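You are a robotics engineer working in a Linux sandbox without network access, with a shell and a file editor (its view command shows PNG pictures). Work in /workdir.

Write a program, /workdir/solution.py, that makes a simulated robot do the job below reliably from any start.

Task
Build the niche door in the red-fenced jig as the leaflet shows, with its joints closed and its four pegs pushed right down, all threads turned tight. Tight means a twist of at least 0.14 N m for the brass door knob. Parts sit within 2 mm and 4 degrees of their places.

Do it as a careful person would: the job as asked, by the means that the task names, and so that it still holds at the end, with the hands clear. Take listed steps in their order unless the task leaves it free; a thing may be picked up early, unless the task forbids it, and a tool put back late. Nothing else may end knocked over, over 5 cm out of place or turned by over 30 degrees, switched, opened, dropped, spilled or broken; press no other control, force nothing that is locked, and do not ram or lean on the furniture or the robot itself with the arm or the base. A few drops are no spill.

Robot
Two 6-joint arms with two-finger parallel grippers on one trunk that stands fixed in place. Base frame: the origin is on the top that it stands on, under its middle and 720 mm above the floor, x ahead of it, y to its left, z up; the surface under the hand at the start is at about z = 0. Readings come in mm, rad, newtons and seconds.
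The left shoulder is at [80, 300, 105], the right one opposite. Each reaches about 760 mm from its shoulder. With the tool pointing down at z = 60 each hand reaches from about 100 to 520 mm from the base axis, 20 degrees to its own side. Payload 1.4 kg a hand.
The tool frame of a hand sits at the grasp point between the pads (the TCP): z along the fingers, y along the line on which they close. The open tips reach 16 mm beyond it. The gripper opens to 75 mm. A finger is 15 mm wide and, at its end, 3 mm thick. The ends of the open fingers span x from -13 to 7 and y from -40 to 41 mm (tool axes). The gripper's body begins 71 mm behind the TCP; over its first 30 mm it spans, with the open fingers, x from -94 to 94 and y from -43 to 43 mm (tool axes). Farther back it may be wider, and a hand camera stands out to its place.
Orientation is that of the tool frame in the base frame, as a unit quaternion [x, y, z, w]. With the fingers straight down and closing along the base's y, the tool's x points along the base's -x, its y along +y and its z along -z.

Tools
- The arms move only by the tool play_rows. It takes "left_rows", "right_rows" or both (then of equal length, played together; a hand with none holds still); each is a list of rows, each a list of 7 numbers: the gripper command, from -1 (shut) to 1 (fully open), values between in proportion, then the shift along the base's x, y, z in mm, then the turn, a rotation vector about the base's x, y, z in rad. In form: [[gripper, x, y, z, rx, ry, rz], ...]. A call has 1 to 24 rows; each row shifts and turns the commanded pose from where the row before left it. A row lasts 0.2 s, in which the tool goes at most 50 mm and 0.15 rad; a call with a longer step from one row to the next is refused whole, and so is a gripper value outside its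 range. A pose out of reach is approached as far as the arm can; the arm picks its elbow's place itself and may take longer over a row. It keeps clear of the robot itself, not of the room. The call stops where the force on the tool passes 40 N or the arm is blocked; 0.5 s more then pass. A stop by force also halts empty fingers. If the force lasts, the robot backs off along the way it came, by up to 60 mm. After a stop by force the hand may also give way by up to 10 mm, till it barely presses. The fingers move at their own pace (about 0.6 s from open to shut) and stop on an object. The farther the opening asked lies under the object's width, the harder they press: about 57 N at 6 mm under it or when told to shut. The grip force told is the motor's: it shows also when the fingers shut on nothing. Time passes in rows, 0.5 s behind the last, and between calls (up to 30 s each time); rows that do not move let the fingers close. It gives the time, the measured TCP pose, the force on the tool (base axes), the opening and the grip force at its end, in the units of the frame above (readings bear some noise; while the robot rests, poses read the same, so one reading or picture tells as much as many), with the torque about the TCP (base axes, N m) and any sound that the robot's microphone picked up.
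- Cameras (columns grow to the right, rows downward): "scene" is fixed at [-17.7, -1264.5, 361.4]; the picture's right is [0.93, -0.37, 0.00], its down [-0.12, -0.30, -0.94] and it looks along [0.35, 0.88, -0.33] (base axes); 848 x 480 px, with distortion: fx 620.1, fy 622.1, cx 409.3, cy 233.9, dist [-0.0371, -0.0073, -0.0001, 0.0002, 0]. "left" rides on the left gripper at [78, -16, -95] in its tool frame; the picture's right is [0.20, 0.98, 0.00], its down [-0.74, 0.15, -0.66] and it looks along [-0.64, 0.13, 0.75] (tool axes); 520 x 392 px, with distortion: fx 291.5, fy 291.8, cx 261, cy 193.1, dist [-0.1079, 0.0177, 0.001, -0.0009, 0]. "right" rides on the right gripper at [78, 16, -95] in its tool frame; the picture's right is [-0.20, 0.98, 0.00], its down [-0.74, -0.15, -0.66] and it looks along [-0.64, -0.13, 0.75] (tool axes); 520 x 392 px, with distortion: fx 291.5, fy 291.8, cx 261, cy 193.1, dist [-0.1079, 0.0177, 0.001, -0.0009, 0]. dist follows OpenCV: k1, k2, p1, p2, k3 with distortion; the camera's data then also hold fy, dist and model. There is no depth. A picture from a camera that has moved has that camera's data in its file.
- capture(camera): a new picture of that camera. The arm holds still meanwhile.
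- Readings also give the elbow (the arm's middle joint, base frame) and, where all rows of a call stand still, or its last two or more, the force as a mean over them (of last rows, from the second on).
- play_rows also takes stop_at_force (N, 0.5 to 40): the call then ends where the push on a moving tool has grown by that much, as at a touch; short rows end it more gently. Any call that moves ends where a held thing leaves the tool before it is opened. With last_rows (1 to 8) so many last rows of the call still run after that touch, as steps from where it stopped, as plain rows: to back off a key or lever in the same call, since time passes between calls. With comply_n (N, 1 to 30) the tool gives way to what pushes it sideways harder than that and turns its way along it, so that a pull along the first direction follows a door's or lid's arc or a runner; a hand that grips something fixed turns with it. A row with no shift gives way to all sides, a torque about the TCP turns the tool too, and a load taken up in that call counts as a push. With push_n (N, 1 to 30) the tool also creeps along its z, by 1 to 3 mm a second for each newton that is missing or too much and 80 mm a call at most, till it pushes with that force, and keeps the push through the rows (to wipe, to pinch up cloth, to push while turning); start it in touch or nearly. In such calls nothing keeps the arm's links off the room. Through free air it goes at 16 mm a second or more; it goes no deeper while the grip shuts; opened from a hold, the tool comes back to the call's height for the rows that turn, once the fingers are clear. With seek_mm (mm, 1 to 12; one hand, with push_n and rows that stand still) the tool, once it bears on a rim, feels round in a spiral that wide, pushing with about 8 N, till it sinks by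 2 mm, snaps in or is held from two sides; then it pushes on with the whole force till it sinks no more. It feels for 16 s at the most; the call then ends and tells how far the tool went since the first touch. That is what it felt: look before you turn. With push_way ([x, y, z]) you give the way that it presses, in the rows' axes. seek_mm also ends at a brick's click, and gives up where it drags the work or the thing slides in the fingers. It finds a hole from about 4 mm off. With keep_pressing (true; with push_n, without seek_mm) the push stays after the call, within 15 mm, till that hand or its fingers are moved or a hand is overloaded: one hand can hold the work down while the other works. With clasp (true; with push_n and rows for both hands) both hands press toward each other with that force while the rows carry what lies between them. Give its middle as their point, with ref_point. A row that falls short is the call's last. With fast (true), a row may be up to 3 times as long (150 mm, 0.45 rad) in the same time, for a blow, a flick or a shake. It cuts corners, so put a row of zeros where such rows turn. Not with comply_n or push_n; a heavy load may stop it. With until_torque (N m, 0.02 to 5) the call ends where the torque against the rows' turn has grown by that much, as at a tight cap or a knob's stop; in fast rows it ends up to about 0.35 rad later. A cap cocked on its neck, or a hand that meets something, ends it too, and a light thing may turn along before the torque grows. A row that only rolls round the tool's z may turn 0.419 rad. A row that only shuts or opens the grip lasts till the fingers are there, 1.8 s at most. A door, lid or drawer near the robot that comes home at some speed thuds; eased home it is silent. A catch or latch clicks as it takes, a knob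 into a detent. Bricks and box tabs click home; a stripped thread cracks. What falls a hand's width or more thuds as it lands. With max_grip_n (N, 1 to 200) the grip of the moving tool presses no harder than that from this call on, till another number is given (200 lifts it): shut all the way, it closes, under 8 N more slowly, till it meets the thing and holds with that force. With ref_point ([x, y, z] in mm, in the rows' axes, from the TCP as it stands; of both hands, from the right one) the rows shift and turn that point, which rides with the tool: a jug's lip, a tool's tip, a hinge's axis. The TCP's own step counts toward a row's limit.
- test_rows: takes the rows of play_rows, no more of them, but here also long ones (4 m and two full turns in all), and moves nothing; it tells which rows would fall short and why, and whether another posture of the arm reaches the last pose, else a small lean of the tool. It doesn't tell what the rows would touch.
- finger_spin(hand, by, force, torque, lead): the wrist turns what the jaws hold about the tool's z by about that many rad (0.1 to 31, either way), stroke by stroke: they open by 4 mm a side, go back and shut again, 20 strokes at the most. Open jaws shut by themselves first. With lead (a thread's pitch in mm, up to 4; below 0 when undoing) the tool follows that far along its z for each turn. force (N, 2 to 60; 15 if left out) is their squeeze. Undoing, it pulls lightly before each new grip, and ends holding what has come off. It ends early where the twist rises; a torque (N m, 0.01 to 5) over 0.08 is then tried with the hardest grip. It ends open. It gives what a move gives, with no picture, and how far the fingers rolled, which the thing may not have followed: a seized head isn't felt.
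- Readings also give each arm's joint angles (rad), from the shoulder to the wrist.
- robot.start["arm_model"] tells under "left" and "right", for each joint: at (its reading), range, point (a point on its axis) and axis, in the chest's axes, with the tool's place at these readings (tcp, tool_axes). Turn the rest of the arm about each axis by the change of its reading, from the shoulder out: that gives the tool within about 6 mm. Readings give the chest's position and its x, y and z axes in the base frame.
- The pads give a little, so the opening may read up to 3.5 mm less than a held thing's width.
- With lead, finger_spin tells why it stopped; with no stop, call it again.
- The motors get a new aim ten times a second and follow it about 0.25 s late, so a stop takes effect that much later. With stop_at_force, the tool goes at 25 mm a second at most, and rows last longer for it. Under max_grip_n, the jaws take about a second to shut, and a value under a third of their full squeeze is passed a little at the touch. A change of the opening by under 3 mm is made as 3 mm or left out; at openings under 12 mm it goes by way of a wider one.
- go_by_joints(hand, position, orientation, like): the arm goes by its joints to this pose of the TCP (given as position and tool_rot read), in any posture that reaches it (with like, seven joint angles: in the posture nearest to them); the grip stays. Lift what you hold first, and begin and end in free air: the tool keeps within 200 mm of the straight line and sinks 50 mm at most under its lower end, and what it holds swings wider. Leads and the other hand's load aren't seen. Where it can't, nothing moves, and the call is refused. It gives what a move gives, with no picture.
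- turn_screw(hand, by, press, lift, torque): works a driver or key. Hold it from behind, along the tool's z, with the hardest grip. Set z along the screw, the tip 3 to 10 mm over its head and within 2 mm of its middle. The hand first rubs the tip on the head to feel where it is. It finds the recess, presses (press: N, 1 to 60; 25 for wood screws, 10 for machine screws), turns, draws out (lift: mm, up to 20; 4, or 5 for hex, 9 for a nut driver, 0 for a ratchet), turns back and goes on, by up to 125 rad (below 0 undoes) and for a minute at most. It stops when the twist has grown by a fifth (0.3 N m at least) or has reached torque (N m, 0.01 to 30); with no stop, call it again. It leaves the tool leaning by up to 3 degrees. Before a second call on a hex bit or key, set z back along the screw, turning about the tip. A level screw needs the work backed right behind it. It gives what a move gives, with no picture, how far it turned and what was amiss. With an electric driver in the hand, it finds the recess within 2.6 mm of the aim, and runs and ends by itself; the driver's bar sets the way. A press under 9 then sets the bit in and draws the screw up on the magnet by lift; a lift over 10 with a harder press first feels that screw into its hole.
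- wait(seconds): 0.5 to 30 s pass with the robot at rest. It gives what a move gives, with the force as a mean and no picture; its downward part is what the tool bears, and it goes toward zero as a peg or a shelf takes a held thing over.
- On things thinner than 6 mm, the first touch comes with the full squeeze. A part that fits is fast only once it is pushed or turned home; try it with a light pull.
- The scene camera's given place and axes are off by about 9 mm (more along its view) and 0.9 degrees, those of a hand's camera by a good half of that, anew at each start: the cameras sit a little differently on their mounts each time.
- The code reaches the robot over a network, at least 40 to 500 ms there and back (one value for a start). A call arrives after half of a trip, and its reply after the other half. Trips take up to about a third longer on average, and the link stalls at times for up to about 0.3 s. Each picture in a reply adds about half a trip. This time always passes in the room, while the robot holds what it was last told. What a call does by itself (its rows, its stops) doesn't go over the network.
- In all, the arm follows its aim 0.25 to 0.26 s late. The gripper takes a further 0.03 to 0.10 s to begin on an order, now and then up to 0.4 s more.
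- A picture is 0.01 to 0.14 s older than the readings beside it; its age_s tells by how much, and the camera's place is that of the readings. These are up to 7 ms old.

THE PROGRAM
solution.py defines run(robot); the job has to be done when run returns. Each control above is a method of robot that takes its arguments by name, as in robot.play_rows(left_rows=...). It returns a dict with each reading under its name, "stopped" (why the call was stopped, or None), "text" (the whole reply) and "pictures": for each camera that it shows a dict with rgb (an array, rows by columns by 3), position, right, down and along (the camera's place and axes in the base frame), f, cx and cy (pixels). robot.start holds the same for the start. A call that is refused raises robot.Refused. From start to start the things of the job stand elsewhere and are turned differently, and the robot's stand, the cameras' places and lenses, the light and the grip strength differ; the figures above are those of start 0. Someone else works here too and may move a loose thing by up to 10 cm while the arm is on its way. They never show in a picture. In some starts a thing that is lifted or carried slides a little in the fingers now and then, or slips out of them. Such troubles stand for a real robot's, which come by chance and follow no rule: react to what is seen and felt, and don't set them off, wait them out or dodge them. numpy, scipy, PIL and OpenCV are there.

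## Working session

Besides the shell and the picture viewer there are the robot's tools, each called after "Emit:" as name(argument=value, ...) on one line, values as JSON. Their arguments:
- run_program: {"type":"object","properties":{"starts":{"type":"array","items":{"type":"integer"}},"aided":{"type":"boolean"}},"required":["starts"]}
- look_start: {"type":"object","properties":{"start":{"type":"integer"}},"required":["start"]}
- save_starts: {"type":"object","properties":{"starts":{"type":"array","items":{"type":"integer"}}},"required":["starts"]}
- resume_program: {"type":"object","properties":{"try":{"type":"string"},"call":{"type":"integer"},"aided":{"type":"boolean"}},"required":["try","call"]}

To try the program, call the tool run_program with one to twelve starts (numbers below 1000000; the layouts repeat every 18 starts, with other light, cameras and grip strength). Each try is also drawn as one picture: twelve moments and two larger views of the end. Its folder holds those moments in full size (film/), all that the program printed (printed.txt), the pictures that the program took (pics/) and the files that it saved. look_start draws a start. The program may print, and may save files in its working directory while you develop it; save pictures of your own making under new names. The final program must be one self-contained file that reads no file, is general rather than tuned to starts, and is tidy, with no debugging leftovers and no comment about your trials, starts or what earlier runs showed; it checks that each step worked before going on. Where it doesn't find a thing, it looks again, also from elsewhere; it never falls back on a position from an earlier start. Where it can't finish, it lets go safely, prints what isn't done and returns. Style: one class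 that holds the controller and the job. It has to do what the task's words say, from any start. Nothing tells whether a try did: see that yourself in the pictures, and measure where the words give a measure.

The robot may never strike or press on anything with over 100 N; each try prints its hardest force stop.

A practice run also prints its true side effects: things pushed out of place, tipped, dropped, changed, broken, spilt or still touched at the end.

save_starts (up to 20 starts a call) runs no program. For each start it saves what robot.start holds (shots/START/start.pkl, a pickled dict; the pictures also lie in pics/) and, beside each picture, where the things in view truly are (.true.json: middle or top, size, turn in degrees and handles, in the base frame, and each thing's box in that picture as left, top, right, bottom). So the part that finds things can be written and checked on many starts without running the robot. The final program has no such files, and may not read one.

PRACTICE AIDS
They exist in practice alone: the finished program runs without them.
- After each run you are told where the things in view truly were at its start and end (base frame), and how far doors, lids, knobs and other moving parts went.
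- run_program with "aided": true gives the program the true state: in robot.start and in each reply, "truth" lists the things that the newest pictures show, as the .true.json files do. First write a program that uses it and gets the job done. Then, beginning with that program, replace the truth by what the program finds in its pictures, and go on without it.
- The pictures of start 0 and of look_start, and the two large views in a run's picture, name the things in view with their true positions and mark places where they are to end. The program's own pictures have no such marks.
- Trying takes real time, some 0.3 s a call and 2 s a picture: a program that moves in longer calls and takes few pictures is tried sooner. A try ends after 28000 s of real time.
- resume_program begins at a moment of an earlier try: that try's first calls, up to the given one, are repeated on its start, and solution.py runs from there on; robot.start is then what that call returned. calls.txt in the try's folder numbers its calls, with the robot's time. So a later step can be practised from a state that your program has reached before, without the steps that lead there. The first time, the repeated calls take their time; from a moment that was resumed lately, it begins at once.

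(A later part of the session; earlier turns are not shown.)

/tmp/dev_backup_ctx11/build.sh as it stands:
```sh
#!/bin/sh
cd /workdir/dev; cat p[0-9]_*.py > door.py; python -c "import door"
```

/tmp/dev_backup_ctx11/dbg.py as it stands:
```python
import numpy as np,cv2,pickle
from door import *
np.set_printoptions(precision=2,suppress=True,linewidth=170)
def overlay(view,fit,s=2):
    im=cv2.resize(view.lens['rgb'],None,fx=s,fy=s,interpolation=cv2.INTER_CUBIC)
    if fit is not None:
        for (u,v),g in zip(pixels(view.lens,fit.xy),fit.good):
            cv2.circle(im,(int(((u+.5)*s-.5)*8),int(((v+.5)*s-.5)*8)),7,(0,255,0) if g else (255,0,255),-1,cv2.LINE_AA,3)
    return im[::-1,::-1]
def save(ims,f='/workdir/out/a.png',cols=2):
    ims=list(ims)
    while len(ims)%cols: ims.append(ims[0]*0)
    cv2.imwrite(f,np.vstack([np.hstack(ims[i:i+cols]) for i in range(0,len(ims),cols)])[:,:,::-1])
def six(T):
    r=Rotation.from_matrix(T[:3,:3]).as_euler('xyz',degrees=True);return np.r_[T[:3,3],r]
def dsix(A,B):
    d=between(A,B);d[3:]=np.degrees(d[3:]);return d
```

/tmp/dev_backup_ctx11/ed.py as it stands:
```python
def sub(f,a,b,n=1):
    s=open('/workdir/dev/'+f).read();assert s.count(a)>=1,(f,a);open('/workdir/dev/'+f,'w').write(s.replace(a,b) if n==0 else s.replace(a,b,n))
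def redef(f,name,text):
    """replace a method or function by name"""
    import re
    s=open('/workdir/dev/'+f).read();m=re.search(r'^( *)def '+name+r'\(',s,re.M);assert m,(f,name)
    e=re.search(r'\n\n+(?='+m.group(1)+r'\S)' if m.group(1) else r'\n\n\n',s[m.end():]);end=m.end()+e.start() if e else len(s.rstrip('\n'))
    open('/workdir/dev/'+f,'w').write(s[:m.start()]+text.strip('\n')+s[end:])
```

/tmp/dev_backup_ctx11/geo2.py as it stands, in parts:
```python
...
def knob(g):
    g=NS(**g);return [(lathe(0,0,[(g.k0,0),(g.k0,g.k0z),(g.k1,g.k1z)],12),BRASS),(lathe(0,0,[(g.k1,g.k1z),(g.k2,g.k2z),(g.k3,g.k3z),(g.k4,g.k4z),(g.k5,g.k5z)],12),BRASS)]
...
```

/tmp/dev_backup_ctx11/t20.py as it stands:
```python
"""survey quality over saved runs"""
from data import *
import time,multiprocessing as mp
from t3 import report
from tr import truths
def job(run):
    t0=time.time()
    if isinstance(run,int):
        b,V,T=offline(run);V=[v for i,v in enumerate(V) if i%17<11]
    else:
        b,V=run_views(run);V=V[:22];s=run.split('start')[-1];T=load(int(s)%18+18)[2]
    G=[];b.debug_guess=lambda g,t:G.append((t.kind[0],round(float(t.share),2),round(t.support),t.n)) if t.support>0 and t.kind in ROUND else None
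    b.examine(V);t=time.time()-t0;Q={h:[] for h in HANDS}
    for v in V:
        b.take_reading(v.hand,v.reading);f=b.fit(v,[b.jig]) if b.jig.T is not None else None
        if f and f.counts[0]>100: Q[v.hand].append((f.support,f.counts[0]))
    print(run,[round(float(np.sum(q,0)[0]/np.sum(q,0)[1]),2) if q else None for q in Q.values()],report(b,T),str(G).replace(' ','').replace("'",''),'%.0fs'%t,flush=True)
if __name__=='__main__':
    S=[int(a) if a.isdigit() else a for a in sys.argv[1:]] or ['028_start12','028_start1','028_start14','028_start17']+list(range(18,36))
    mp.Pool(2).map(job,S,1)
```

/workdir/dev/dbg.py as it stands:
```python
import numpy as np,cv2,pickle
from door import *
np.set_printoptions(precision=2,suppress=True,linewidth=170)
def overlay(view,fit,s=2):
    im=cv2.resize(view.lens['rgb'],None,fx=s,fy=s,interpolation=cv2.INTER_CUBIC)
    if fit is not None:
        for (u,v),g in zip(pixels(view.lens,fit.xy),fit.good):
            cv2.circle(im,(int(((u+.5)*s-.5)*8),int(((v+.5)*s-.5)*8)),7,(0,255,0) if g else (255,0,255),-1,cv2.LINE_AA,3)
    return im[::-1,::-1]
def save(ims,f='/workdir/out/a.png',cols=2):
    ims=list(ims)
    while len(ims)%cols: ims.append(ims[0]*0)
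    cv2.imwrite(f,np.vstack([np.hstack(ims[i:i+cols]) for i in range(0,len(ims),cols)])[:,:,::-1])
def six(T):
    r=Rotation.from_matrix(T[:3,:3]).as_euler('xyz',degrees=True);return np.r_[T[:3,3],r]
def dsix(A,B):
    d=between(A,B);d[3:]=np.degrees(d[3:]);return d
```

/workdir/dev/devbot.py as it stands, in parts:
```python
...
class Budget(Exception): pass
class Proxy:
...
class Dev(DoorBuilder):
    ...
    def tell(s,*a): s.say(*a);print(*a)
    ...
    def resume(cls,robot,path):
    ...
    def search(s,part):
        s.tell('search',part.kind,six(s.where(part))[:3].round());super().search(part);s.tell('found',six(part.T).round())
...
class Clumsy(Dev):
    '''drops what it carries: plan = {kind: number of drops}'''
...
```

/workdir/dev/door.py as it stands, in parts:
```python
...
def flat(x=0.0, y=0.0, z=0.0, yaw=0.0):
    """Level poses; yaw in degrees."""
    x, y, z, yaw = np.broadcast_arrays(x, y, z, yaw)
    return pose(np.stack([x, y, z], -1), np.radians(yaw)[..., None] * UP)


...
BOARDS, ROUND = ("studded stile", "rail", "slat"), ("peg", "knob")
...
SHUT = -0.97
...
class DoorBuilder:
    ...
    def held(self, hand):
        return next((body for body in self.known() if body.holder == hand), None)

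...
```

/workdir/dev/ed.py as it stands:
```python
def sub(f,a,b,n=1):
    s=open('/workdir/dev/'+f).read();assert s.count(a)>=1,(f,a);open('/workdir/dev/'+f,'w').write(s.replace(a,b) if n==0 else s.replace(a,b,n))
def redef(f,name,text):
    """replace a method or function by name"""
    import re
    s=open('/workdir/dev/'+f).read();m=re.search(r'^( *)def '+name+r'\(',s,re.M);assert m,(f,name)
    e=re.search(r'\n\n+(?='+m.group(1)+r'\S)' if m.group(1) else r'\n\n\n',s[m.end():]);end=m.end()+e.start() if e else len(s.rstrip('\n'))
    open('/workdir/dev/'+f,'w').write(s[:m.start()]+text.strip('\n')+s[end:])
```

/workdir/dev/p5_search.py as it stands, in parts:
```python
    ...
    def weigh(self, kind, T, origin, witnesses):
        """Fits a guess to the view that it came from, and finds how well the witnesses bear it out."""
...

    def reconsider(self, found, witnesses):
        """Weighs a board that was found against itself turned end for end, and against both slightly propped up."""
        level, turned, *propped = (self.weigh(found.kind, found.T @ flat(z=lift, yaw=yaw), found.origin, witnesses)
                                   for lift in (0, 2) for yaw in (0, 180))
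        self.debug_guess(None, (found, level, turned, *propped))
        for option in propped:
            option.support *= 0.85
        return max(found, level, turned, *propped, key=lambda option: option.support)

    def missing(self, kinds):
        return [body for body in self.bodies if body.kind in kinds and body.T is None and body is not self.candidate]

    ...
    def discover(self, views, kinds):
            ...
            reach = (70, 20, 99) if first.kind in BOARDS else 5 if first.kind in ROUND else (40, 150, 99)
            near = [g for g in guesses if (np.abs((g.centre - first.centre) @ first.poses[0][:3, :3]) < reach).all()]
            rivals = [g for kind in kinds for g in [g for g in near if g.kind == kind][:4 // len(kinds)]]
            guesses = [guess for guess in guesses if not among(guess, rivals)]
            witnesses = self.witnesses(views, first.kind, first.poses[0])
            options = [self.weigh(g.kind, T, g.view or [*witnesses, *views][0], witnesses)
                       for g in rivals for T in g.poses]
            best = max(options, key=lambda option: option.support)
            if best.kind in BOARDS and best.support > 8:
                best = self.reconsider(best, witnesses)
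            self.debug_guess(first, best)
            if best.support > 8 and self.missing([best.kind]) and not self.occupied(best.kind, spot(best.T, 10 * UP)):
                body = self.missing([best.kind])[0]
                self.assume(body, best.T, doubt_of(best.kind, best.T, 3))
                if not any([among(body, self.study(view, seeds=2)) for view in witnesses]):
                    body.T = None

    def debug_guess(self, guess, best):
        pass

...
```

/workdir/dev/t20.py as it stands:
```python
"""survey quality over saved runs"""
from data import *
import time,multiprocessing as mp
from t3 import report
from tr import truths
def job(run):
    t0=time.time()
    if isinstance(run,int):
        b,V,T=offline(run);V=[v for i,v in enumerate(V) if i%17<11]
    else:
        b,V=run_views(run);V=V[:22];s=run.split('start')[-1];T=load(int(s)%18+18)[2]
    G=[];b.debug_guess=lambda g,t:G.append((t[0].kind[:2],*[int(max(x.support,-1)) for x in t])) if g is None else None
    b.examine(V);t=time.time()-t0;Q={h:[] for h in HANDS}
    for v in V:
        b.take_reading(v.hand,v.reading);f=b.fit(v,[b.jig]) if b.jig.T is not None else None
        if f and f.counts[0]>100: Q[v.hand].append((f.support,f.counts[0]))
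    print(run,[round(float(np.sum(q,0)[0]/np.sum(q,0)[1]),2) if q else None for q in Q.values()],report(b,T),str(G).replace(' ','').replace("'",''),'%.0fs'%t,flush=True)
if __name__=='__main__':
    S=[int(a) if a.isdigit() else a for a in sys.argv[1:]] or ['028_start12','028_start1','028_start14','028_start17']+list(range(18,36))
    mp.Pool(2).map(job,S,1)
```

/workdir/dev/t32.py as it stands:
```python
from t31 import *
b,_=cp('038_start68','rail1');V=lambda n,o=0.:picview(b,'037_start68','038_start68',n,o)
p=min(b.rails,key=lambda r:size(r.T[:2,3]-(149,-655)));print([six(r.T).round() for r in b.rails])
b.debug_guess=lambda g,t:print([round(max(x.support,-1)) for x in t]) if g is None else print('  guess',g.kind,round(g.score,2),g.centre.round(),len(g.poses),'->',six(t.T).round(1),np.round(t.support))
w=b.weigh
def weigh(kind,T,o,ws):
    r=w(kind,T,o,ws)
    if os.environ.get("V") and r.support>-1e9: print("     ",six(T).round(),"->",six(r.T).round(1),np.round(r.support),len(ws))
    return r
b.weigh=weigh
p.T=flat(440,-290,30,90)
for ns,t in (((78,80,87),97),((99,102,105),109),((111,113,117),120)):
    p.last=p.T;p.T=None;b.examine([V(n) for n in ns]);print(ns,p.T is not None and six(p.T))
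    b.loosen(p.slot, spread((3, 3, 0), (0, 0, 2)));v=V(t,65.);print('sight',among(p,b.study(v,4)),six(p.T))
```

```bash
cd /workdir/dev; sed -i 's/b\.trial/b.candidate/' t3.py; export OMP_NUM_THREADS=1 OPENBLAS_NUM_THREADS=1; (nohup python t20.py 028_start12 028_start14 19 20 21 22 24 25 > /tmp/t20.out 2>&1 &) ; cd ..; grep -v "^  " runs/039_start57/log.txt | cut -c1-190 | sed -n 1,135p
```

```text
search knob [ 380. -640.    0.]
#708 t1120.3 r n22 g-0.97 d[  67.17 -354.48  -13.26   -1.13   -0.1   -89.92]  -> [ 335.7 -559.9  167.3] F[ 0.1 -0.7 -0.1] w0.0 
#710 t1125.3 r n16 g-0.97 d[-75.48 -83.26 -18.07  -2.51  -9.95  59.21]  -> [ 262.1 -643.2  149.3] F[ 0.6 -0.8 -0.9] w0.0 
#709 look r dtool [0. 0. 0. 0. 0. 0.] NOFIT
#711 look r dtool [ 0.15  0.35 -0.06  0.02  0.05  0.06] [('jig', 31, 1.0), ('leaf', 53, 0.98)]
#711 look r dtool [0.11 0.2  0.   0.   0.04 0.04] [('jig', 31, 1.0), ('knob', 51, 0.96), ('leaf', 53, 0.98)]
#709 look r dtool [ 0.78  0.18 -0.09  0.06 -0.12  0.06] [('knob', 54, 0.98)]
found [ 350. -652.   28. -180.    0.  141.]
checkpoint knob call 711
search knob [ 350. -652.   28.]
#712 t1132.3 r n9 g-0.97 d[  9.14  34.37  18.38   2.39   9.1  -29.84]  -> [ 270.1 -610.7  164.9] F[-0.4  0.3 -0.3] w0.0 
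#714 t1137.2 r n16 g-0.97 d[ 84.51  75.74 -17.3  -11.63  -4.11 -59.71]  -> [ 353.8 -534.7  148.2] F[ 0.  -0.1 -0.5] w0.0 
#715 look r dtool [0. 0. 0. 0. 0. 0.] NOFIT
#713 look r dtool [0. 0. 0. 0. 0. 0.] NOFIT
#713 look r dtool [ 0.01 -0.02  0.28 -0.03 -0.04 -0.  ] [('knob', 50, 0.94)]
#715 look r dtool [ 0.39 -0.02 -0.13  0.   -0.04  0.04] [('knob', 50, 0.9)]
found [ 352. -652.   28. -180.   -0.  169.]
#716 t1147.2 r n24 g0.33 d[ -12.29 -102.39  -75.86   15.04   83.77  107.16]  -> [ 342.3 -636.6   74. ] F[-1.7  0.8 -0.3] w49.8 
#717 t1149.0 r n4 g0.33 d[ 11.06 -11.8  -17.21   4.36  11.07  13.54]  -> [ 353.8 -648.1   58.4] F[-1.4  0.9 -0.6] w49.8 
#718 look r dtool [-0.02  0.01 -0.18  0.02  0.02  0.01] [('knob', 56, 0.91)]
#719 t1151.2 r n2 g0.33 d[-0.74 -0.66 -8.1  -0.17  0.66  0.4 ]  -> [ 352.3 -648.8   51.2] F[-0.2  0.6  0.3] w49.8 
#720 t1152.9 r n3 g0.33 d[  0.62  -0.17 -26.93  -0.05  -0.07  -0.06]  -> [ 353.2 -649.    23.2] F[ 0.  -0.3  0.9] w49.8 
#721 look r dtool [-0.1  -0.13 -0.18  0.03  0.03  0.01] [('knob', 56, 0.93)]
#722 t1154.8 r n1 g0.33 d[-0.16  0.35 -2.79 -0.08 -0.09 -0.16]  -> [ 353.  -648.6   21.1] F[0.2 0.5 0.3] w49.8 
#723 t1156.7 r n1 g-1.00 d[0. 0. 0. 0. 0. 0.] {'max_grip_n': 200} -> [ 352.1 -648.8   21. ] F[-0.3  0.1  0.8] w28.1 
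#724 t1158.2 r n2 g-1.00 d[ 0.11  0.17 20.02  0.   -0.    0.  ]  -> [ 351.2 -646.8   32.1] F[-0.1  0.8 -0.7] w28.1 
#725 t1160.1 r n19 g-1.00 d[ -9.29 170.82   7.9   57.67 -61.83 -21.91]  -> [ 344.4 -627.6   77. ] F[-1.5  1.2  0.1] w0.0 stopped in row 5 (right hand): the held thing left the tool; the comm
Trying again: the right arm was stopped: stopped in row 5 (right hand): the held thing left the tool; the commanded pose is now the measured one.
checkpoint knob_1 call 725
#726 t1161.5 r n1 g-0.47 d[0. 0. 0. 0. 0. 0.] {'max_grip_n': 200} -> [ 344.5 -627.6   77. ] F[ 0.6  1.3 -0.4] w20.1 
#727 t1162.9 r n2 g-0.47 d[ 0.11  0.2  22.4   0.   -0.    0.  ]  -> [ 343.8 -627.    95. ] F[-1.3  1.6 -0.3] w20.1 
search knob [ 340. -632.   83.]
#728 t1168.3 r n20 g-0.97 d[ -46.85   73.41   72.02    2.43  -59.3  -103.26]  -> [ 298.3 -554.2  171. ] F[ 0.  -1.   0.1] w0.0 
#730 t1173.4 r n17 g-0.97 d[-78.87 -81.24 -21.33  -1.46 -10.61  59.95]  -> [ 219.3 -634.1  151.2] F[0.  0.1 0.7] w0.0 
#729 look r dtool [0. 0. 0. 0. 0. 0.] NOFIT
#731 look r dtool [ 0.1  -0.11  0.13 -0.04 -0.04 -0.01] [('jig', 72, 0.97), ('leaf', 60, 1.0)]
#731 look r dtool [-0.15 -0.05  0.16 -0.03 -0.02 -0.02] [('jig', 72, 0.97), ('knob', 36, 1.0), ('leaf', 61, 1.0)]
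#729 look r dtool [ 0.45  0.25 -0.2   0.07 -0.05  0.08] [('knob', 31, 0.9)]
found [ 383. -685.   10.   -0.   74.  124.]
#732 t1184.9 r n24 g-0.97 d[ 89.01 369.34  24.07   0.6    9.3   25.44]  -> [ 308.  -265.5  174.6] F[ 0.2 -0.6  0.1] w0.0 
#733 t1187.1 r n6 g-0.97 d[-38.42  58.14   6.49  -0.16  -0.83   4.93]  -> [ 270.3 -207.5  180.9] F[-0.3 -0.9 -0.9] w0.0 
#734 look r dtool [-0.76 -0.1  -0.01 -0.07  0.01 -0.14] [('jig', 238, 0.99), ('groo', 168, 0.86), ('stud', 154, 0.86), ('leaf', 79, 0.97), ('rail', 51, 0.96), ('rail', 33, 0.97), ('slat', 26
#735 t1194.5 r n24 g-0.97 d[ -87.65 -275.68  -36.2     1.02   10.67  -84.36]  -> [ 182.5 -483.7  146.3] F[-0.5  0.3  0.4] w0.0 
#736 t1197.1 r n8 g-0.97 d[-85.71 -30.92  -9.91   2.59   1.71 -25.68]  -> [  97.3 -512.8  136.3] F[-0.8  1.   0.8] w0.0 
#737 t1202.9 l n24 g-0.97 d[ 321.65 -193.43   -8.3     4.47  -17.51  -89.5 ]  -> [417.9 304.4 125.9] F[-0.9 -0.3 -0.2] w0.0 
#738 t1208.2 l n21 g-0.97 d[-176.97 -447.9     6.7   -12.38  -13.2   -78.47]  -> [ 239.9 -143.9  135.3] F[-0.3  0.7  0. ] w0.0 
#739 look l dtool [ 0.11 -0.25  0.42 -0.   -0.15  0.15] [('jig', 131, 1.0), ('stud', 212, 0.94), ('knob', 19, 0.71), ('leaf', 59, 1.0), ('rail', 29, 1.0), ('rail', 50, 1.0), ('slat', 192, 0.
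plan knob [ 382.48 -684.44    9.61  124.23] right cost 5.9 goal None rest [ 350. -335.   12.   60.] take [ -3.11  -0.    28.54   0.    27.   180.  ] 0.2 s
#740 t1218.0 l n24 g-0.97 d[153.07 505.03  -8.48  13.03  15.95  90.06]  -> [396.1 360.9 123. ] F[ 1.   0.3 -0.3] w0.0 
#741 t1223.2 l n21 g-0.97 d[-294.23  135.72    6.03   -5.07   14.89   77.73]  -> [102.  497.4 131. ] F[ 0.3 -0.3 -0.3] w0.0 
#742 t1227.4 r n14 g0.33 d[ 273.88 -153.89  -72.18  -37.97  -16.62   25.48]  -> [ 370.4 -669.7   65.7] F[0.  0.1 0.5] w50.5 
#743 look r dtool [-0.03 -0.17  0.51 -0.04 -0.02 -0.01] [('knob', 21, 0.95)]
#744 t1229.6 r n2 g0.33 d[ 1.27  5.08 -7.31 -0.06 -0.1  -0.01]  -> [ 371.1 -664.3   58.4] F[-0.3  0.   0.4] w50.5 
#745 t1231.2 r n3 g0.33 d[  0.31  -0.57 -26.01  -0.13  -0.13   0.16]  -> [ 372.2 -664.3   33.5] F[ 0.2 -0.5 -0.1] w50.5 
#746 look r dtool [-0.13  0.01 -0.23  0.02  0.   -0.  ] [('knob', 24, 0.92)]
#747 t1233.2 r n1 g0.33 d[-0.5  -0.61 -4.8   0.08  0.09 -0.2 ]  -> [ 372.5 -664.7   27.7] F[-0.5 -1.1  0.6] w50.5 
#748 t1234.4 r n1 g0.33 d[-0.62 -0.16  0.76  0.07 -0.02 -0.03]  -> [ 371.2 -665.3   27.3] F[-0.3 -0.2  0.2] w50.5 
#749 t1235.6 r n1 g0.33 d[0.36 0.28 1.03 0.03 0.   0.03]  -> [ 371.7 -664.9   27.4] F[-0.7 -0.6  0.1] w50.5 
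#750 t1237.1 r n1 g-1.00 d[0. 0. 0. 0. 0. 0.] {'max_grip_n': 200} -> [ 371.2 -664.4   26.7] F[-0.6  0.  -0.1] w28.4 
#751 t1238.5 r n2 g-1.00 d[ 0.19  0.2  20.04  0.   -0.   -0.  ]  -> [ 367.8 -662.3   40.2] F[-0.4  1.4 -1.2] w28.4 
#752 t1243.4 r n22 g-1.00 d[-17.77 321.98  16.24  84.49   8.7  -42.52]  -> [ 357.2 -353.4   86.3] F[ 0.7 -0.2  0.5] w0.0 stopped in row 20 (right hand): the held thing left the tool; the com
Trying again: the right arm was stopped: stopped in row 20 (right hand): the held thing left the tool; the commanded pose is now the measured one.
checkpoint knob_2 call 752
#753 t1244.8 r n1 g-0.47 d[0. 0. 0. 0. 0. 0.] {'max_grip_n': 200} -> [ 357.2 -353.9   86.2] F[-0.2  0.3 -0.8] w20.1 
#754 t1246.0 r n1 g-0.47 d[ 0.09  0.06 10.28  0.   -0.    0.  ]  -> [ 356.7 -352.7   94.8] F[-1.6  0.7  0. ] w20.1 
search knob [ 357. -350.   57.]
#755 t1251.9 r n23 g-0.97 d[-91.66   2.44  70.73 -51.52 -24.94 107.56]  -> [ 265.5 -351.2  167.6] F[0.1 0.2 0.2] w0.0 
#757 t1257.0 r n17 g-0.97 d[ 47.57  84.03  -3.05  -2.05   1.69 -59.78]  -> [ 314.  -265.8  164. ] F[-0.1 -0.4 -0.9] w0.0 
#758 look r dtool [-0.36 -0.46 -0.02  0.01  0.1  -0.12] [('jig', 114, 0.99), ('stud', 158, 0.94), ('leaf', 51, 0.98), ('rail', 25, 1.0), ('slat', 25, 1.0), ('peg', 21, 1.0)]
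#756 look r dtool [ 0.1   0.27  0.06 -0.13  0.07  0.  ] [('jig', 74, 0.81), ('groo', 36, 0.78), ('stud', 226, 0.83), ('leaf', 77, 1.0), ('rail', 100, 1.0), ('slat', 186, 0.83), ('slat', 239,
#756 look r dtool [ 0.05  0.31  0.14 -0.12  0.06 -0.  ] [('jig', 74, 0.84), ('groo', 37, 0.76), ('stud', 226, 0.83), ('knob', 42, 0.95), ('leaf', 77, 1.0), ('rail', 100, 1.0), ('slat', 186, 
#758 look r dtool [-0.05 -0.23 -0.05  0.05  0.04 -0.13] [('jig', 114, 0.99), ('stud', 159, 0.94), ('knob', 17, 0.88), ('leaf', 51, 0.98), ('rail', 22, 1.0), ('slat', 25, 1.0), ('peg', 21, 1.
found [ 416. -460.   10.    0.   74.  115.]
#759 t1266.6 r n16 g-0.97 d[-43.88  59.91  17.98   3.52  -1.84  89.84]  -> [ 269.2 -207.1  182.7] F[-0.1 -0.6 -0.2] w0.0 
#760 look r dtool [ 0.24 -0.16  0.08 -0.02 -0.14 -0.07] [('jig', 238, 0.99), ('groo', 166, 0.86), ('stud', 154, 0.9), ('leaf', 83, 0.99), ('rail', 54, 0.96), ('rail', 33, 0.97), ('slat', 277
#761 t1273.9 r n24 g-0.97 d[ -86.52 -276.12  -37.79    1.15   10.41  -84.09]  -> [ 182.4 -482.5  145. ] F[ 0.2  1.1 -0.7] w0.0 
#762 t1276.5 r n8 g-0.97 d[-85.8  -31.18 -10.37   2.58   1.56 -25.61]  -> [  97.4 -514.6  134.2] F[0.5 0.4 0.7] w0.0 
#763 t1282.3 l n24 g-0.97 d[ 317.72 -197.84   -6.07    4.4   -17.42  -89.31]  -> [417.5 299.  126.5] F[-1.3 -0.7 -1.1] w0.0 
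#764 t1287.5 l n21 g-0.97 d[-177.98 -444.51    8.52  -12.24  -13.25  -78.24]  -> [ 240.6 -144.5  134. ] F[ 0.2  1.3 -0.1] w0.0 
#765 look l dtool [ 0.3  -0.04  0.11  0.   -0.06  0.  ] [('jig', 132, 1.0), ('stud', 213, 0.95), ('knob', 24, 0.88), ('leaf', 60, 1.0), ('rail', 30, 1.0), ('rail', 50, 1.0), ('slat', 198, 0.
plan knob [ 415.9  -460.27    9.6   114.98] right cost 5.9 goal None rest [ 350. -335.   12.   60.] take [ -3.11  -0.    28.54   0.    27.   180.  ] 0.2 s
#766 t1297.2 l n24 g-0.97 d[152.5  505.76  -7.71  12.83  15.83  89.88]  -> [395.  361.6 124.2] F[ 0.6 -0.2  0.9] w0.0 
#767 t1302.3 l n21 g-0.97 d[-294.48  135.4     6.73   -5.16   14.77   77.55]  -> [100.6 496.6 131.7] F[ 0.2 -0.3  1.8] w0.0 
#768 t1308.3 r n23 g0.33 d[311.38  78.22 -74.59 -36.69 -14.27  18.79]  -> [ 407.6 -435.8   61.4] F[ 0.1 -0.6  0.2] w49.8 
#769 look r dtool [-0.5  -0.82  0.16 -0.01 -0.1  -0.18] [('knob', 20, 0.95), ('leaf', 17, 1.0)]
#770 t1310.3 r n1 g0.33 d[ 1.1   0.69 -7.2  -0.1   0.14  0.25]  -> [ 409.  -436.4   54.4] F[-1.7 -0.7  0.3] w49.8 
#771 t1311.9 r n3 g0.33 d[ -0.52   1.2  -26.23   0.07   0.09   0.11]  -> [ 408.4 -433.8   28.8] F[-0.4  0.   1. ] w49.8 
#772 look r dtool [ 0.24 -0.47 -0.16  0.14  0.09  0.08] [('jig', 28, 1.0), ('knob', 24, 0.92), ('leaf', 16, 1.0)]
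#773 t1314.0 r n1 g0.33 d[-0.03 -1.54 -4.45 -0.13  0.04 -0.48]  -> [ 409.6 -435.1   24.4] F[-0.3  0.2  0.5] w49.8 
#774 t1315.2 r n1 g0.33 d[-0.92 -0.24 -0.05  0.13 -0.12 -0.34]  -> [ 408.  -435.2   23.2] F[0.4 0.3 0.1] w49.8 
#775 t1316.4 r n1 g0.33 d[ 0.28 -0.18  0.85  0.   -0.05  0.03]  -> [ 408.  -434.9   23. ] F[-0.8 -0.1 -0.2] w49.8 
#776 t1318.3 r n1 g-1.00 d[0. 0. 0. 0. 0. 0.] {'max_grip_n': 200} -> [ 408.  -434.7   23. ] F[ 1.  -0.6 -0.6] w28.7 
#777 t1319.7 r n2 g-1.00 d[ 0.15  0.02 20.04  0.    0.    0.  ]  -> [ 404.9 -435.5   38.9] F[-1.8  0.1 -1.9] w28.7 
#778 t1325.6 r n24 g-1.00 d[-54.69  96.31  18.11  77.9    0.75 -43.04]  -> [ 353.2 -340.3   61.3] F[ 1.6 -1.3 -0.9] w28.7 
#779 look r dtool [-0.17  0.49  0.44  0.01  0.05  0.11] [('stud', 232, 0.95), ('knob', 8, 1.0), ('rail', 18, 0.94), ('slat', 134, 0.98), ('peg', 18, 1.0)]
hold knob True [ 0.4 -0.  -0.3 -0.  -0.1 -0. ]
#780 t1328.7 r n3 g-1.00 d[ -3.08  -0.12 -16.36   1.24  -0.52   0.26]  -> [ 350.8 -339.9   44.8] F[ 0.4 -0.2  0.3] w28.7 
#781 t1329.9 r n1 g-1.00 d[-0.53 -0.34  0.17  0.3  -0.14  0.22]  -> [ 349.  -340.1   43.7] F[-0.9  1.3 -0.1] w28.7 
#782 t1331.1 r n1 g-1.00 d[ 0.82 -0.18  1.02 -0.37 -0.05 -0.13]  -> [ 349.9 -339.7   44.1] F[ 0.2 -0.3 -1. ] w28.7 
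#783 t1332.5 r n2 g-1.00 d[-1.54 -1.25 -5.64 -0.69  0.78 -0.26]  -> [ 349.6 -340.4   41.6] F[ 0.1 -0.1  1.7] w28.7 
#784 t1334.0 r n2 g-1.00 d[-1.72 -0.6  -2.57 -0.35  0.62  0.01]  -> [ 349.6 -340.4   41.6] F[ 1.4 -1.   1.7] w28.7 
#785 t1335.4 r n2 g-1.00 d[-2.62 -0.91 -3.82 -0.53  0.92  0.01]  -> [ 349.4 -341.3   41.4] F[0.6 0.2 3.8] w28.7 
#786 t1336.8 r n1 g0.33 d[0. 0. 0. 0. 0. 0.] {'max_grip_n': 200} -> [ 348.  -343.1   38.9] F[ 0.  -0.2 -0.2] w49.5 
#787 t1338.6 r n4 g0.33 d[ 4.31 -0.48 41.91  0.1  -1.01 -0.58]  -> [ 347.9 -342.6   74. ] F[-0.5  0.7 -0.3] w49.5 
#788 look r dtool [ 0.04 -0.29  0.12 -0.04 -0.01 -0.02] [('stud', 232, 0.95), ('knob', 18, 1.0), ('rail', 32, 0.97), ('slat', 136, 0.99), ('peg', 25, 0.88)]
plan knob [ 349.55 -335.83   12.     59.27] right cost 0.6 goal 7 rest None take [-0.   0.  24.8  0.  -0.   0. ] 0.0 s
#789 t1345.5 r n24 g0.33 d[-19.92   9.55  -1.4  -32.55 -23.62 148.35]  -> [ 329.5 -332.5   74.6] F[0.8 0.1 0.8] w49.5 
#790 t1347.5 r n5 g0.33 d[20.2  -0.83 -0.24 -4.07 -0.73 26.62]  -> [ 349.7 -333.6   73.8] F[-1.2  0.  -0.6] w49.5 
#791 look r dtool [-0.47 -0.15  0.33  0.07  0.1   0.01] [('jig', 124, 0.98), ('groo', 27, 0.96), ('stud', 182, 0.99), ('knob', 25, 0.88), ('leaf', 17, 1.0), ('rail', 43, 0.98), ('rail', 18, 
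#792 t1349.9 r n1 g0.33 d[-0.27  0.65 -6.58 -0.47 -0.3   0.35]  -> [ 349.7 -333.1   68.1] F[1.6 0.  1.5] w49.5 
#793 t1351.5 r n3 g0.33 d[ -0.46   0.16 -26.88  -0.27   0.07   0.1 ]  -> [ 349.8 -332.3   42.1] F[ 0.2 -0.3  0.7] w49.5 
#794 look r dtool [-0.03  0.29  0.06 -0.03  0.03  0.01] [('jig', 113, 0.97), ('stud', 146, 0.99), ('knob', 23, 0.87), ('leaf', 13, 1.0), ('slat', 48, 0.96), ('slat', 105, 0.98), ('slat', 34,
#795 t1353.6 r n1 g0.33 d[-0.56 -0.92 -4.85  0.19  0.27 -0.39]  -> [ 348.9 -333.3   37.2] F[0.  0.2 0.7] w49.5 
#796 t1355.5 r n1 g-1.00 d[0. 0. 0. 0. 0. 0.] {'max_grip_n': 200} -> [ 349.1 -332.8   36.8] F[0.  0.9 0.5] w28.7 
#797 t1356.9 r n2 g-1.00 d[ 0.13 -0.02 20.03 -0.    0.   -0.  ]  -> [ 347.  -333.5   52.4] F[-1.   0.6 -1.8] w28.7 
#798 t1360.8 r n14 g-1.00 d[-10.15  70.42  34.47   0.17  -0.61  45.14]  -> [ 338.8 -263.    88.6] F[ 1.1 -0.8 -0.7] w28.7 
#799 look r dtool [-0.29 -0.52 -0.16  0.06  0.04 -0.12] [('jig', 138, 0.9), ('groo', 37, 0.95), ('stud', 290, 0.96), ('knob', 26, 0.81), ('leaf', 29, 1.0), ('rail', 85, 1.0), ('rail', 58, 0.
hold knob True [ 0.7  0.  -0.3 -0.1  0.2  0. ]
#800 t1363.5 r n2 g-1.00 d[ -2.04   1.14 -13.7   -0.2    0.04   0.49]  -> [ 337.2 -263.    77.4] F[-0.9  0.5 -0.2] w28.7 
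#801 t1364.7 r n1 g-1.00 d[-0.36  0.79 -1.89 -0.14  0.03 -0.07]  -> [ 336.4 -261.8   75. ] F[ 1.1 -0.7  0.6] w28.7 
#802 t1365.9 r n1 g-1.00 d[ 0.24 -0.12 -0.1   0.09  0.18 -0.26]  -> [ 336.3 -261.9   74.5] F[-1.  -1.2 -1.1] w28.7 
#803 look r dtool [ 0.03  0.23  0.19 -0.06 -0.02  0.08] [('jig', 112, 0.98), ('groo', 39, 0.97), ('stud', 268, 0.98), ('knob', 26, 0.81), ('leaf', 24, 1.0), ('rail', 92, 0.99), ('rail', 51, 
#804 look r dtool [-0.   -0.    0.   -0.01 -0.    0.01] [('jig', 112, 0.98), ('groo', 40, 0.93), ('stud', 269, 0.97), ('knob', 26, 0.85), ('leaf', 24, 1.0), ('rail', 85, 1.0), ('rail', 51, 0
hover [-0.3  0.4 17.8 -0.1 -0.2  0. ]
#805 t1369.3 r n1 g-1.00 d[ 0.38 -0.42 -4.79  0.07  0.24 -0.01]  -> [ 336.2 -262.2   70.4] F[-0.2 -0.2 -0.8] w28.7 
#806 t1370.6 r n1 g-1.00 d[ 0.36 -0.09 -0.51  0.23 -0.29 -0.01]  -> [ 336.9 -261.7   69. ] F[ 0.2  0.5 -0.4] w28.7 
#807 t1371.8 r n1 g-1.00 d[-0.18 -0.47  0.53 -0.05 -0.08  0.06]  -> [ 337.  -262.2   69. ] F[-1.5  0.  -1. ] w28.7 
#808 t1373.1 r n2 g-1.00 d[-0.38 -0.11 -3.79 -0.06 -0.1   0.08]  -> [ 336.4 -262.3   65.7] F[ 0.3  0.1 -0.2] w28.7 
#809 t1374.5 r n2 g-1.00 d[-2.99  0.78 -3.79  0.27  1.01 -0.  ]  -> [ 336.1 -262.2   62.7] F[ 0.1 -0.8  0. ] w28.7 
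#810 t1376.2 r n3 g-1.00 d[-2.01  2.15 -6.62  0.55  0.53  0.09]  -> [ 336.2 -261.4   61.8] F[0.9 0.2 5.6] w28.7 
#811 t1377.9 r n1 g-1.00 d[0. 0. 0. 0. 0. 0.] {'max_grip_n': 20.0} -> [ 336.  -261.    61.9] F[-0.1  0.3  5.1] w28.7 
#812 t1380.3 r n7 g-1.00 d[  3.66   0.02   4.35  -0.56  -0.81 -29.83]  -> [ 336.5 -261.1   61.9] F[-0.5 -0.6  2.2] w28.7 
#813 t1383.0 r n8 g-1.00 d[  1.91   0.39  -0.11   0.06   0.16 -39.99]  -> [ 337.9 -261.    61.6] F[-2.3 -0.1  0.5] w28.7 
#814 t1385.6 r n8 g-1.00 d[  1.81  -0.98  -0.04   0.06   0.13 -40.  ]  -> [ 339.8 -261.8   61.3] F[-0.3 -0.1  0.5] w28.7 
#815 t1388.2 r n8 g-1.00 d[  0.82  -1.94   0.08   0.07   0.1  -40.  ]  -> [ 341.1 -263.    61.5] F[ 0.2 -0.1  2. ] w28.7 
```

```bash
cd /workdir; cat > solution.py <<'E'
import sys
sys.path.insert(0,'/workdir/dev')
from devbot import *
class Short(Dev):
    def turn_knob(s,*a): raise Budget('enough')
def run(robot):
    b=Short.resume(robot,'/workdir/runs/038_start57/cp_knob.pkl')
    try:
        for a in b.arms.values(): a.grip=SHUT
        b.knob.T=flat(380,-640,0);b.search(b.knob);b.run()
    except Exception: b.tell(traceback.format_exc()[-100:])
E
```

```text
(no output)
```

Emit:
resume_program(try="037_start57", call=565, aided=true)

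```text
start 57: the program ran to its end; ended at 1284 s after 80 calls; force stops 0; side effects: door knob is still touched; picture: runs/040_start57/film.png
truly, at the start (base frame, mm): studded door stile middle [276.0, -418.0, 15.0], turned -93.0 degrees; door rail middle [354.0, -502.0, 10.0], turned -2.0 degrees; door rail middle [224.0, -613.0, 10.0], turned -4.0 degrees; beadboard slat middle [237.0, 65.0, 8.0], turned -95.0 degrees; beadboard slat middle [212.0, 207.0, 8.0], turned 137.0 degrees; beadboard slat middle [436.0, 256.0, 8.0], turned 103.0 degrees; walnut peg middle [465.0, 179.0, 18.0], turned 77.0 degrees; walnut peg middle [379.0, 152.0, 18.0], turned -87.0 degrees; walnut peg middle [411.0, 107.0, 18.0], turned -24.0 degrees; walnut peg middle [512.0, 51.0, 18.0], turned 135.0 degrees; brass door knob middle [407.0, -649.0, 14.0], turned -68.0 degrees; grooved door stile middle [340.0, -67.0, 22.0], turned -90.0 degrees
truly, at the end (base frame, mm): studded door stile middle [339.0, -262.0, 27.0], turned -90.0 degrees; door rail middle [237.0, -164.0, 22.0], turned -90.0 degrees; door rail middle [441.0, -164.0, 22.0], turned 90.0 degrees; beadboard slat middle [339.0, -112.0, 20.0], turned -90.0 degrees; beadboard slat middle [339.0, -162.0, 20.0], turned -90.0 degrees; beadboard slat middle [339.0, -211.0, 20.0], turned -90.0 degrees; walnut peg middle [235.0, -255.0, 32.0], turned -10.0 degrees; walnut peg middle [235.0, -73.0, 32.0], turned 87.0 degrees; walnut peg middle [442.0, -256.0, 32.0], turned 95.0 degrees; brass door knob middle [339.0, -262.0, 51.0], turned 103.0 degrees; grooved door stile middle [339.0, -67.0, 22.0], turned -90.0 degrees; leaflet middle [657.0, -241.0, 133.0], turned -94.0 degrees
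search knob [ 380. -640.    0.]
found [ 350. -652.   28. -180.    0.  -10.]
search knob [ 350. -652.   28.]
found [ 352. -652.   28.  180.   -0. -178.]
search knob [ 331. -478.   18.]
found [ 321. -481.   10.   -0.   74.   30.]
s,*a): raise Budget('enough')
                         ^^^^^^^^^^^^^^^^^^^^^^
devbot.Budget: enough
```

```bash
cat /tmp/t20.out | cut -c1-420
```

```text
028_start12 [0.47, 0.47] 2.6 [3, 3] [] [(sl,362,361,-1,400,-1),(sl,993,992,-1,960,-1),(st,694,695,630,670,635),(ra,324,327,193,269,144),(ra,710,714,534,602,460),(sl,358,360,131,340,140)] 62s
028_start14 [0.55, 0.75] 1.5 [3, 3] ['knob 14 0'] [(sl,990,991,-1,995,-1),(sl,1197,1195,-1,1156,-1),(sl,393,393,-1,348,-1),(ra,568,568,254,493,181),(ra,959,949,303,884,286),(st,923,925,700,919,738)] 66s
20 [0.57, 0.52] 1.8 [3, 3] [] [(sl,808,810,-1,886,-1),(ra,545,541,201,495,170),(sl,533,535,-1,584,-1),(st,627,629,478,582,463),(ra,408,407,276,436,291),(sl,702,702,-1,709,-1)] 61s
19 [0.58, 0.76] 1.2 [3, 3] [] [(sl,1130,1131,330,1143,271),(sl,746,749,-1,766,-1),(sl,1152,1153,217,1142,-1),(ra,810,808,363,677,269),(st,882,883,709,783,670),(ra,738,739,203,733,185)] 67s
22 [0.74, 0.74] 2.0 [3, 3] [] [(sl,1011,1012,-1,1017,-1),(st,670,672,510,679,515),(sl,958,959,280,952,285),(ra,520,521,325,497,324),(ra,229,228,72,225,55),(sl,763,765,-1,770,-1)] 63s
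21 [0.54, 0.7] 1.4 [3, 3] [] [(sl,1028,1024,-1,1115,-1),(sl,343,342,-1,355,-1),(sl,1142,1142,-1,1151,-1),(ra,465,464,278,456,225),(ra,919,898,305,855,235),(st,517,517,453,534,466)] 72s
25 [0.55, 0.63] 1.7 [3, 3] [] [(sl,137,135,-1,398,-1),(ra,479,479,109,455,72),(st,861,862,646,843,642),(ra,498,497,208,481,160),(sl,556,561,-1,566,-1),(sl,373,373,-1,393,-1)] 55s
24 [0.64, 0.74] 1.6 [3, 3] [] [(sl,761,761,-1,774,-1),(ra,319,319,193,333,250),(sl,1267,1266,-1,926,-1),(st,807,806,684,810,680),(ra,558,558,329,498,311),(sl,825,827,-1,819,-1)] 62s
```

```bash
cd /workdir/dev && cat > /tmp/e.py <<'E'
from ed import *
redef('p5_search.py','reconsider','''
    def reconsider(self, found, witnesses, last):
        """Weighs a board that was found against itself turned end for end, and against both slightly propped up.

        In doubt, it lies level and points the way that it last did.
        """
        options = [found] + [self.weigh(found.kind, found.T @ flat(z=lift, yaw=yaw), found.origin, witnesses)
                             for lift in (0, 2) for yaw in (0, 180)]
        self.debug_guess(None, options)
        merits = np.array([option.support for option in options]) * [1, 1, 1, 0.85, 0.85]
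        if last is not None:
            merits *= [1 + 0.1 * option.T[:3, 0] @ last[:3, 0] for option in options]
        return options[merits.argmax()]
''')
sub('p5_search.py','''            if best.kind in BOARDS and best.support > 8:
                best = self.reconsider(best, witnesses)
''','')
sub('p5_search.py','''                body = self.missing([best.kind])[0]
''','''                body = self.missing([best.kind])[0]
                best = self.reconsider(best, witnesses, body.last) if body.kind in BOARDS else best
''')
E
PYTHONPATH=. python /tmp/e.py && ./build.sh; export OMP_NUM_THREADS=1 OPENBLAS_NUM_THREADS=1; cd /tmp/w && timeout 550 python /workdir/dev/t32.py 2>&1 | cut -c1-200 | tail -12; cat /workdir/runs/036_start53/solution.py
```

```text
  guess slat 1.3 [ 452. -288.   25.] 4 -> [ 450.  -294.3   12.    -0.    -0.    77.5] 406.0
[406, 402, -1, 711, 373]
(78, 80, 87) [ 447.06 -293.18   14.96    0.31   -2.93   80.41]
sight True [ 445.84 -292.48   14.95    0.31   -2.92   80.45]
  guess slat 1.31 [ 448. -304.   22.] 2 -> [ 448.8 -293.7   12.     0.    -0.    78. ] 388.0
[388, 393, 123, 703, 315]
(99, 102, 105) [ 447.13 -292.82   14.93    0.42   -2.89   80.37]
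sight True [ 446.37 -293.57   14.92    0.43   -2.88   80.42]
  guess slat 1.26 [ 448. -304.   22.] 2 -> [ 448.5 -293.3   12.     0.     0.  -102. ] 125.0
[125, 125, -1, 318, 726]
(111, 113, 117) [ 447.31 -292.76   14.94    0.42   -2.84   80.33]
sight True [ 446.64 -292.9    14.91    0.42   -2.85   80.4 ]
import sys
sys.path.insert(0,'/workdir/dev')
from devbot import *
def run(robot):
    n=start_number();Proxy.budget=1900
    Clumsy.drops={38:{'peg':1,'knob':1},40:{'peg':2},48:{'knob':1,'studded stile':1}}.get(n,{})
    b=Clumsy(robot)
    try: b.run()
    except Exception: b.tell(traceback.format_exc()[-600:])
```

```bash
cd /workdir; cat > solution.py <<'E'
import sys
sys.path.insert(0,'/workdir/dev')
from devbot import *
class C(Clumsy):
    def travel(s,hand,target):
        p=s.held(hand);s.each=2 if p is s.knob else 1;super().travel(hand,target)
def run(robot):
    Proxy.budget=2200
    Clumsy.drops={'rail':2,'slat':1,'studded stile':1,'peg':2,'knob':2}
    b=C(robot)
    try: b.run()
    except Exception: b.tell(traceback.format_exc()[-600:])
E
```

```text
(no output)
```

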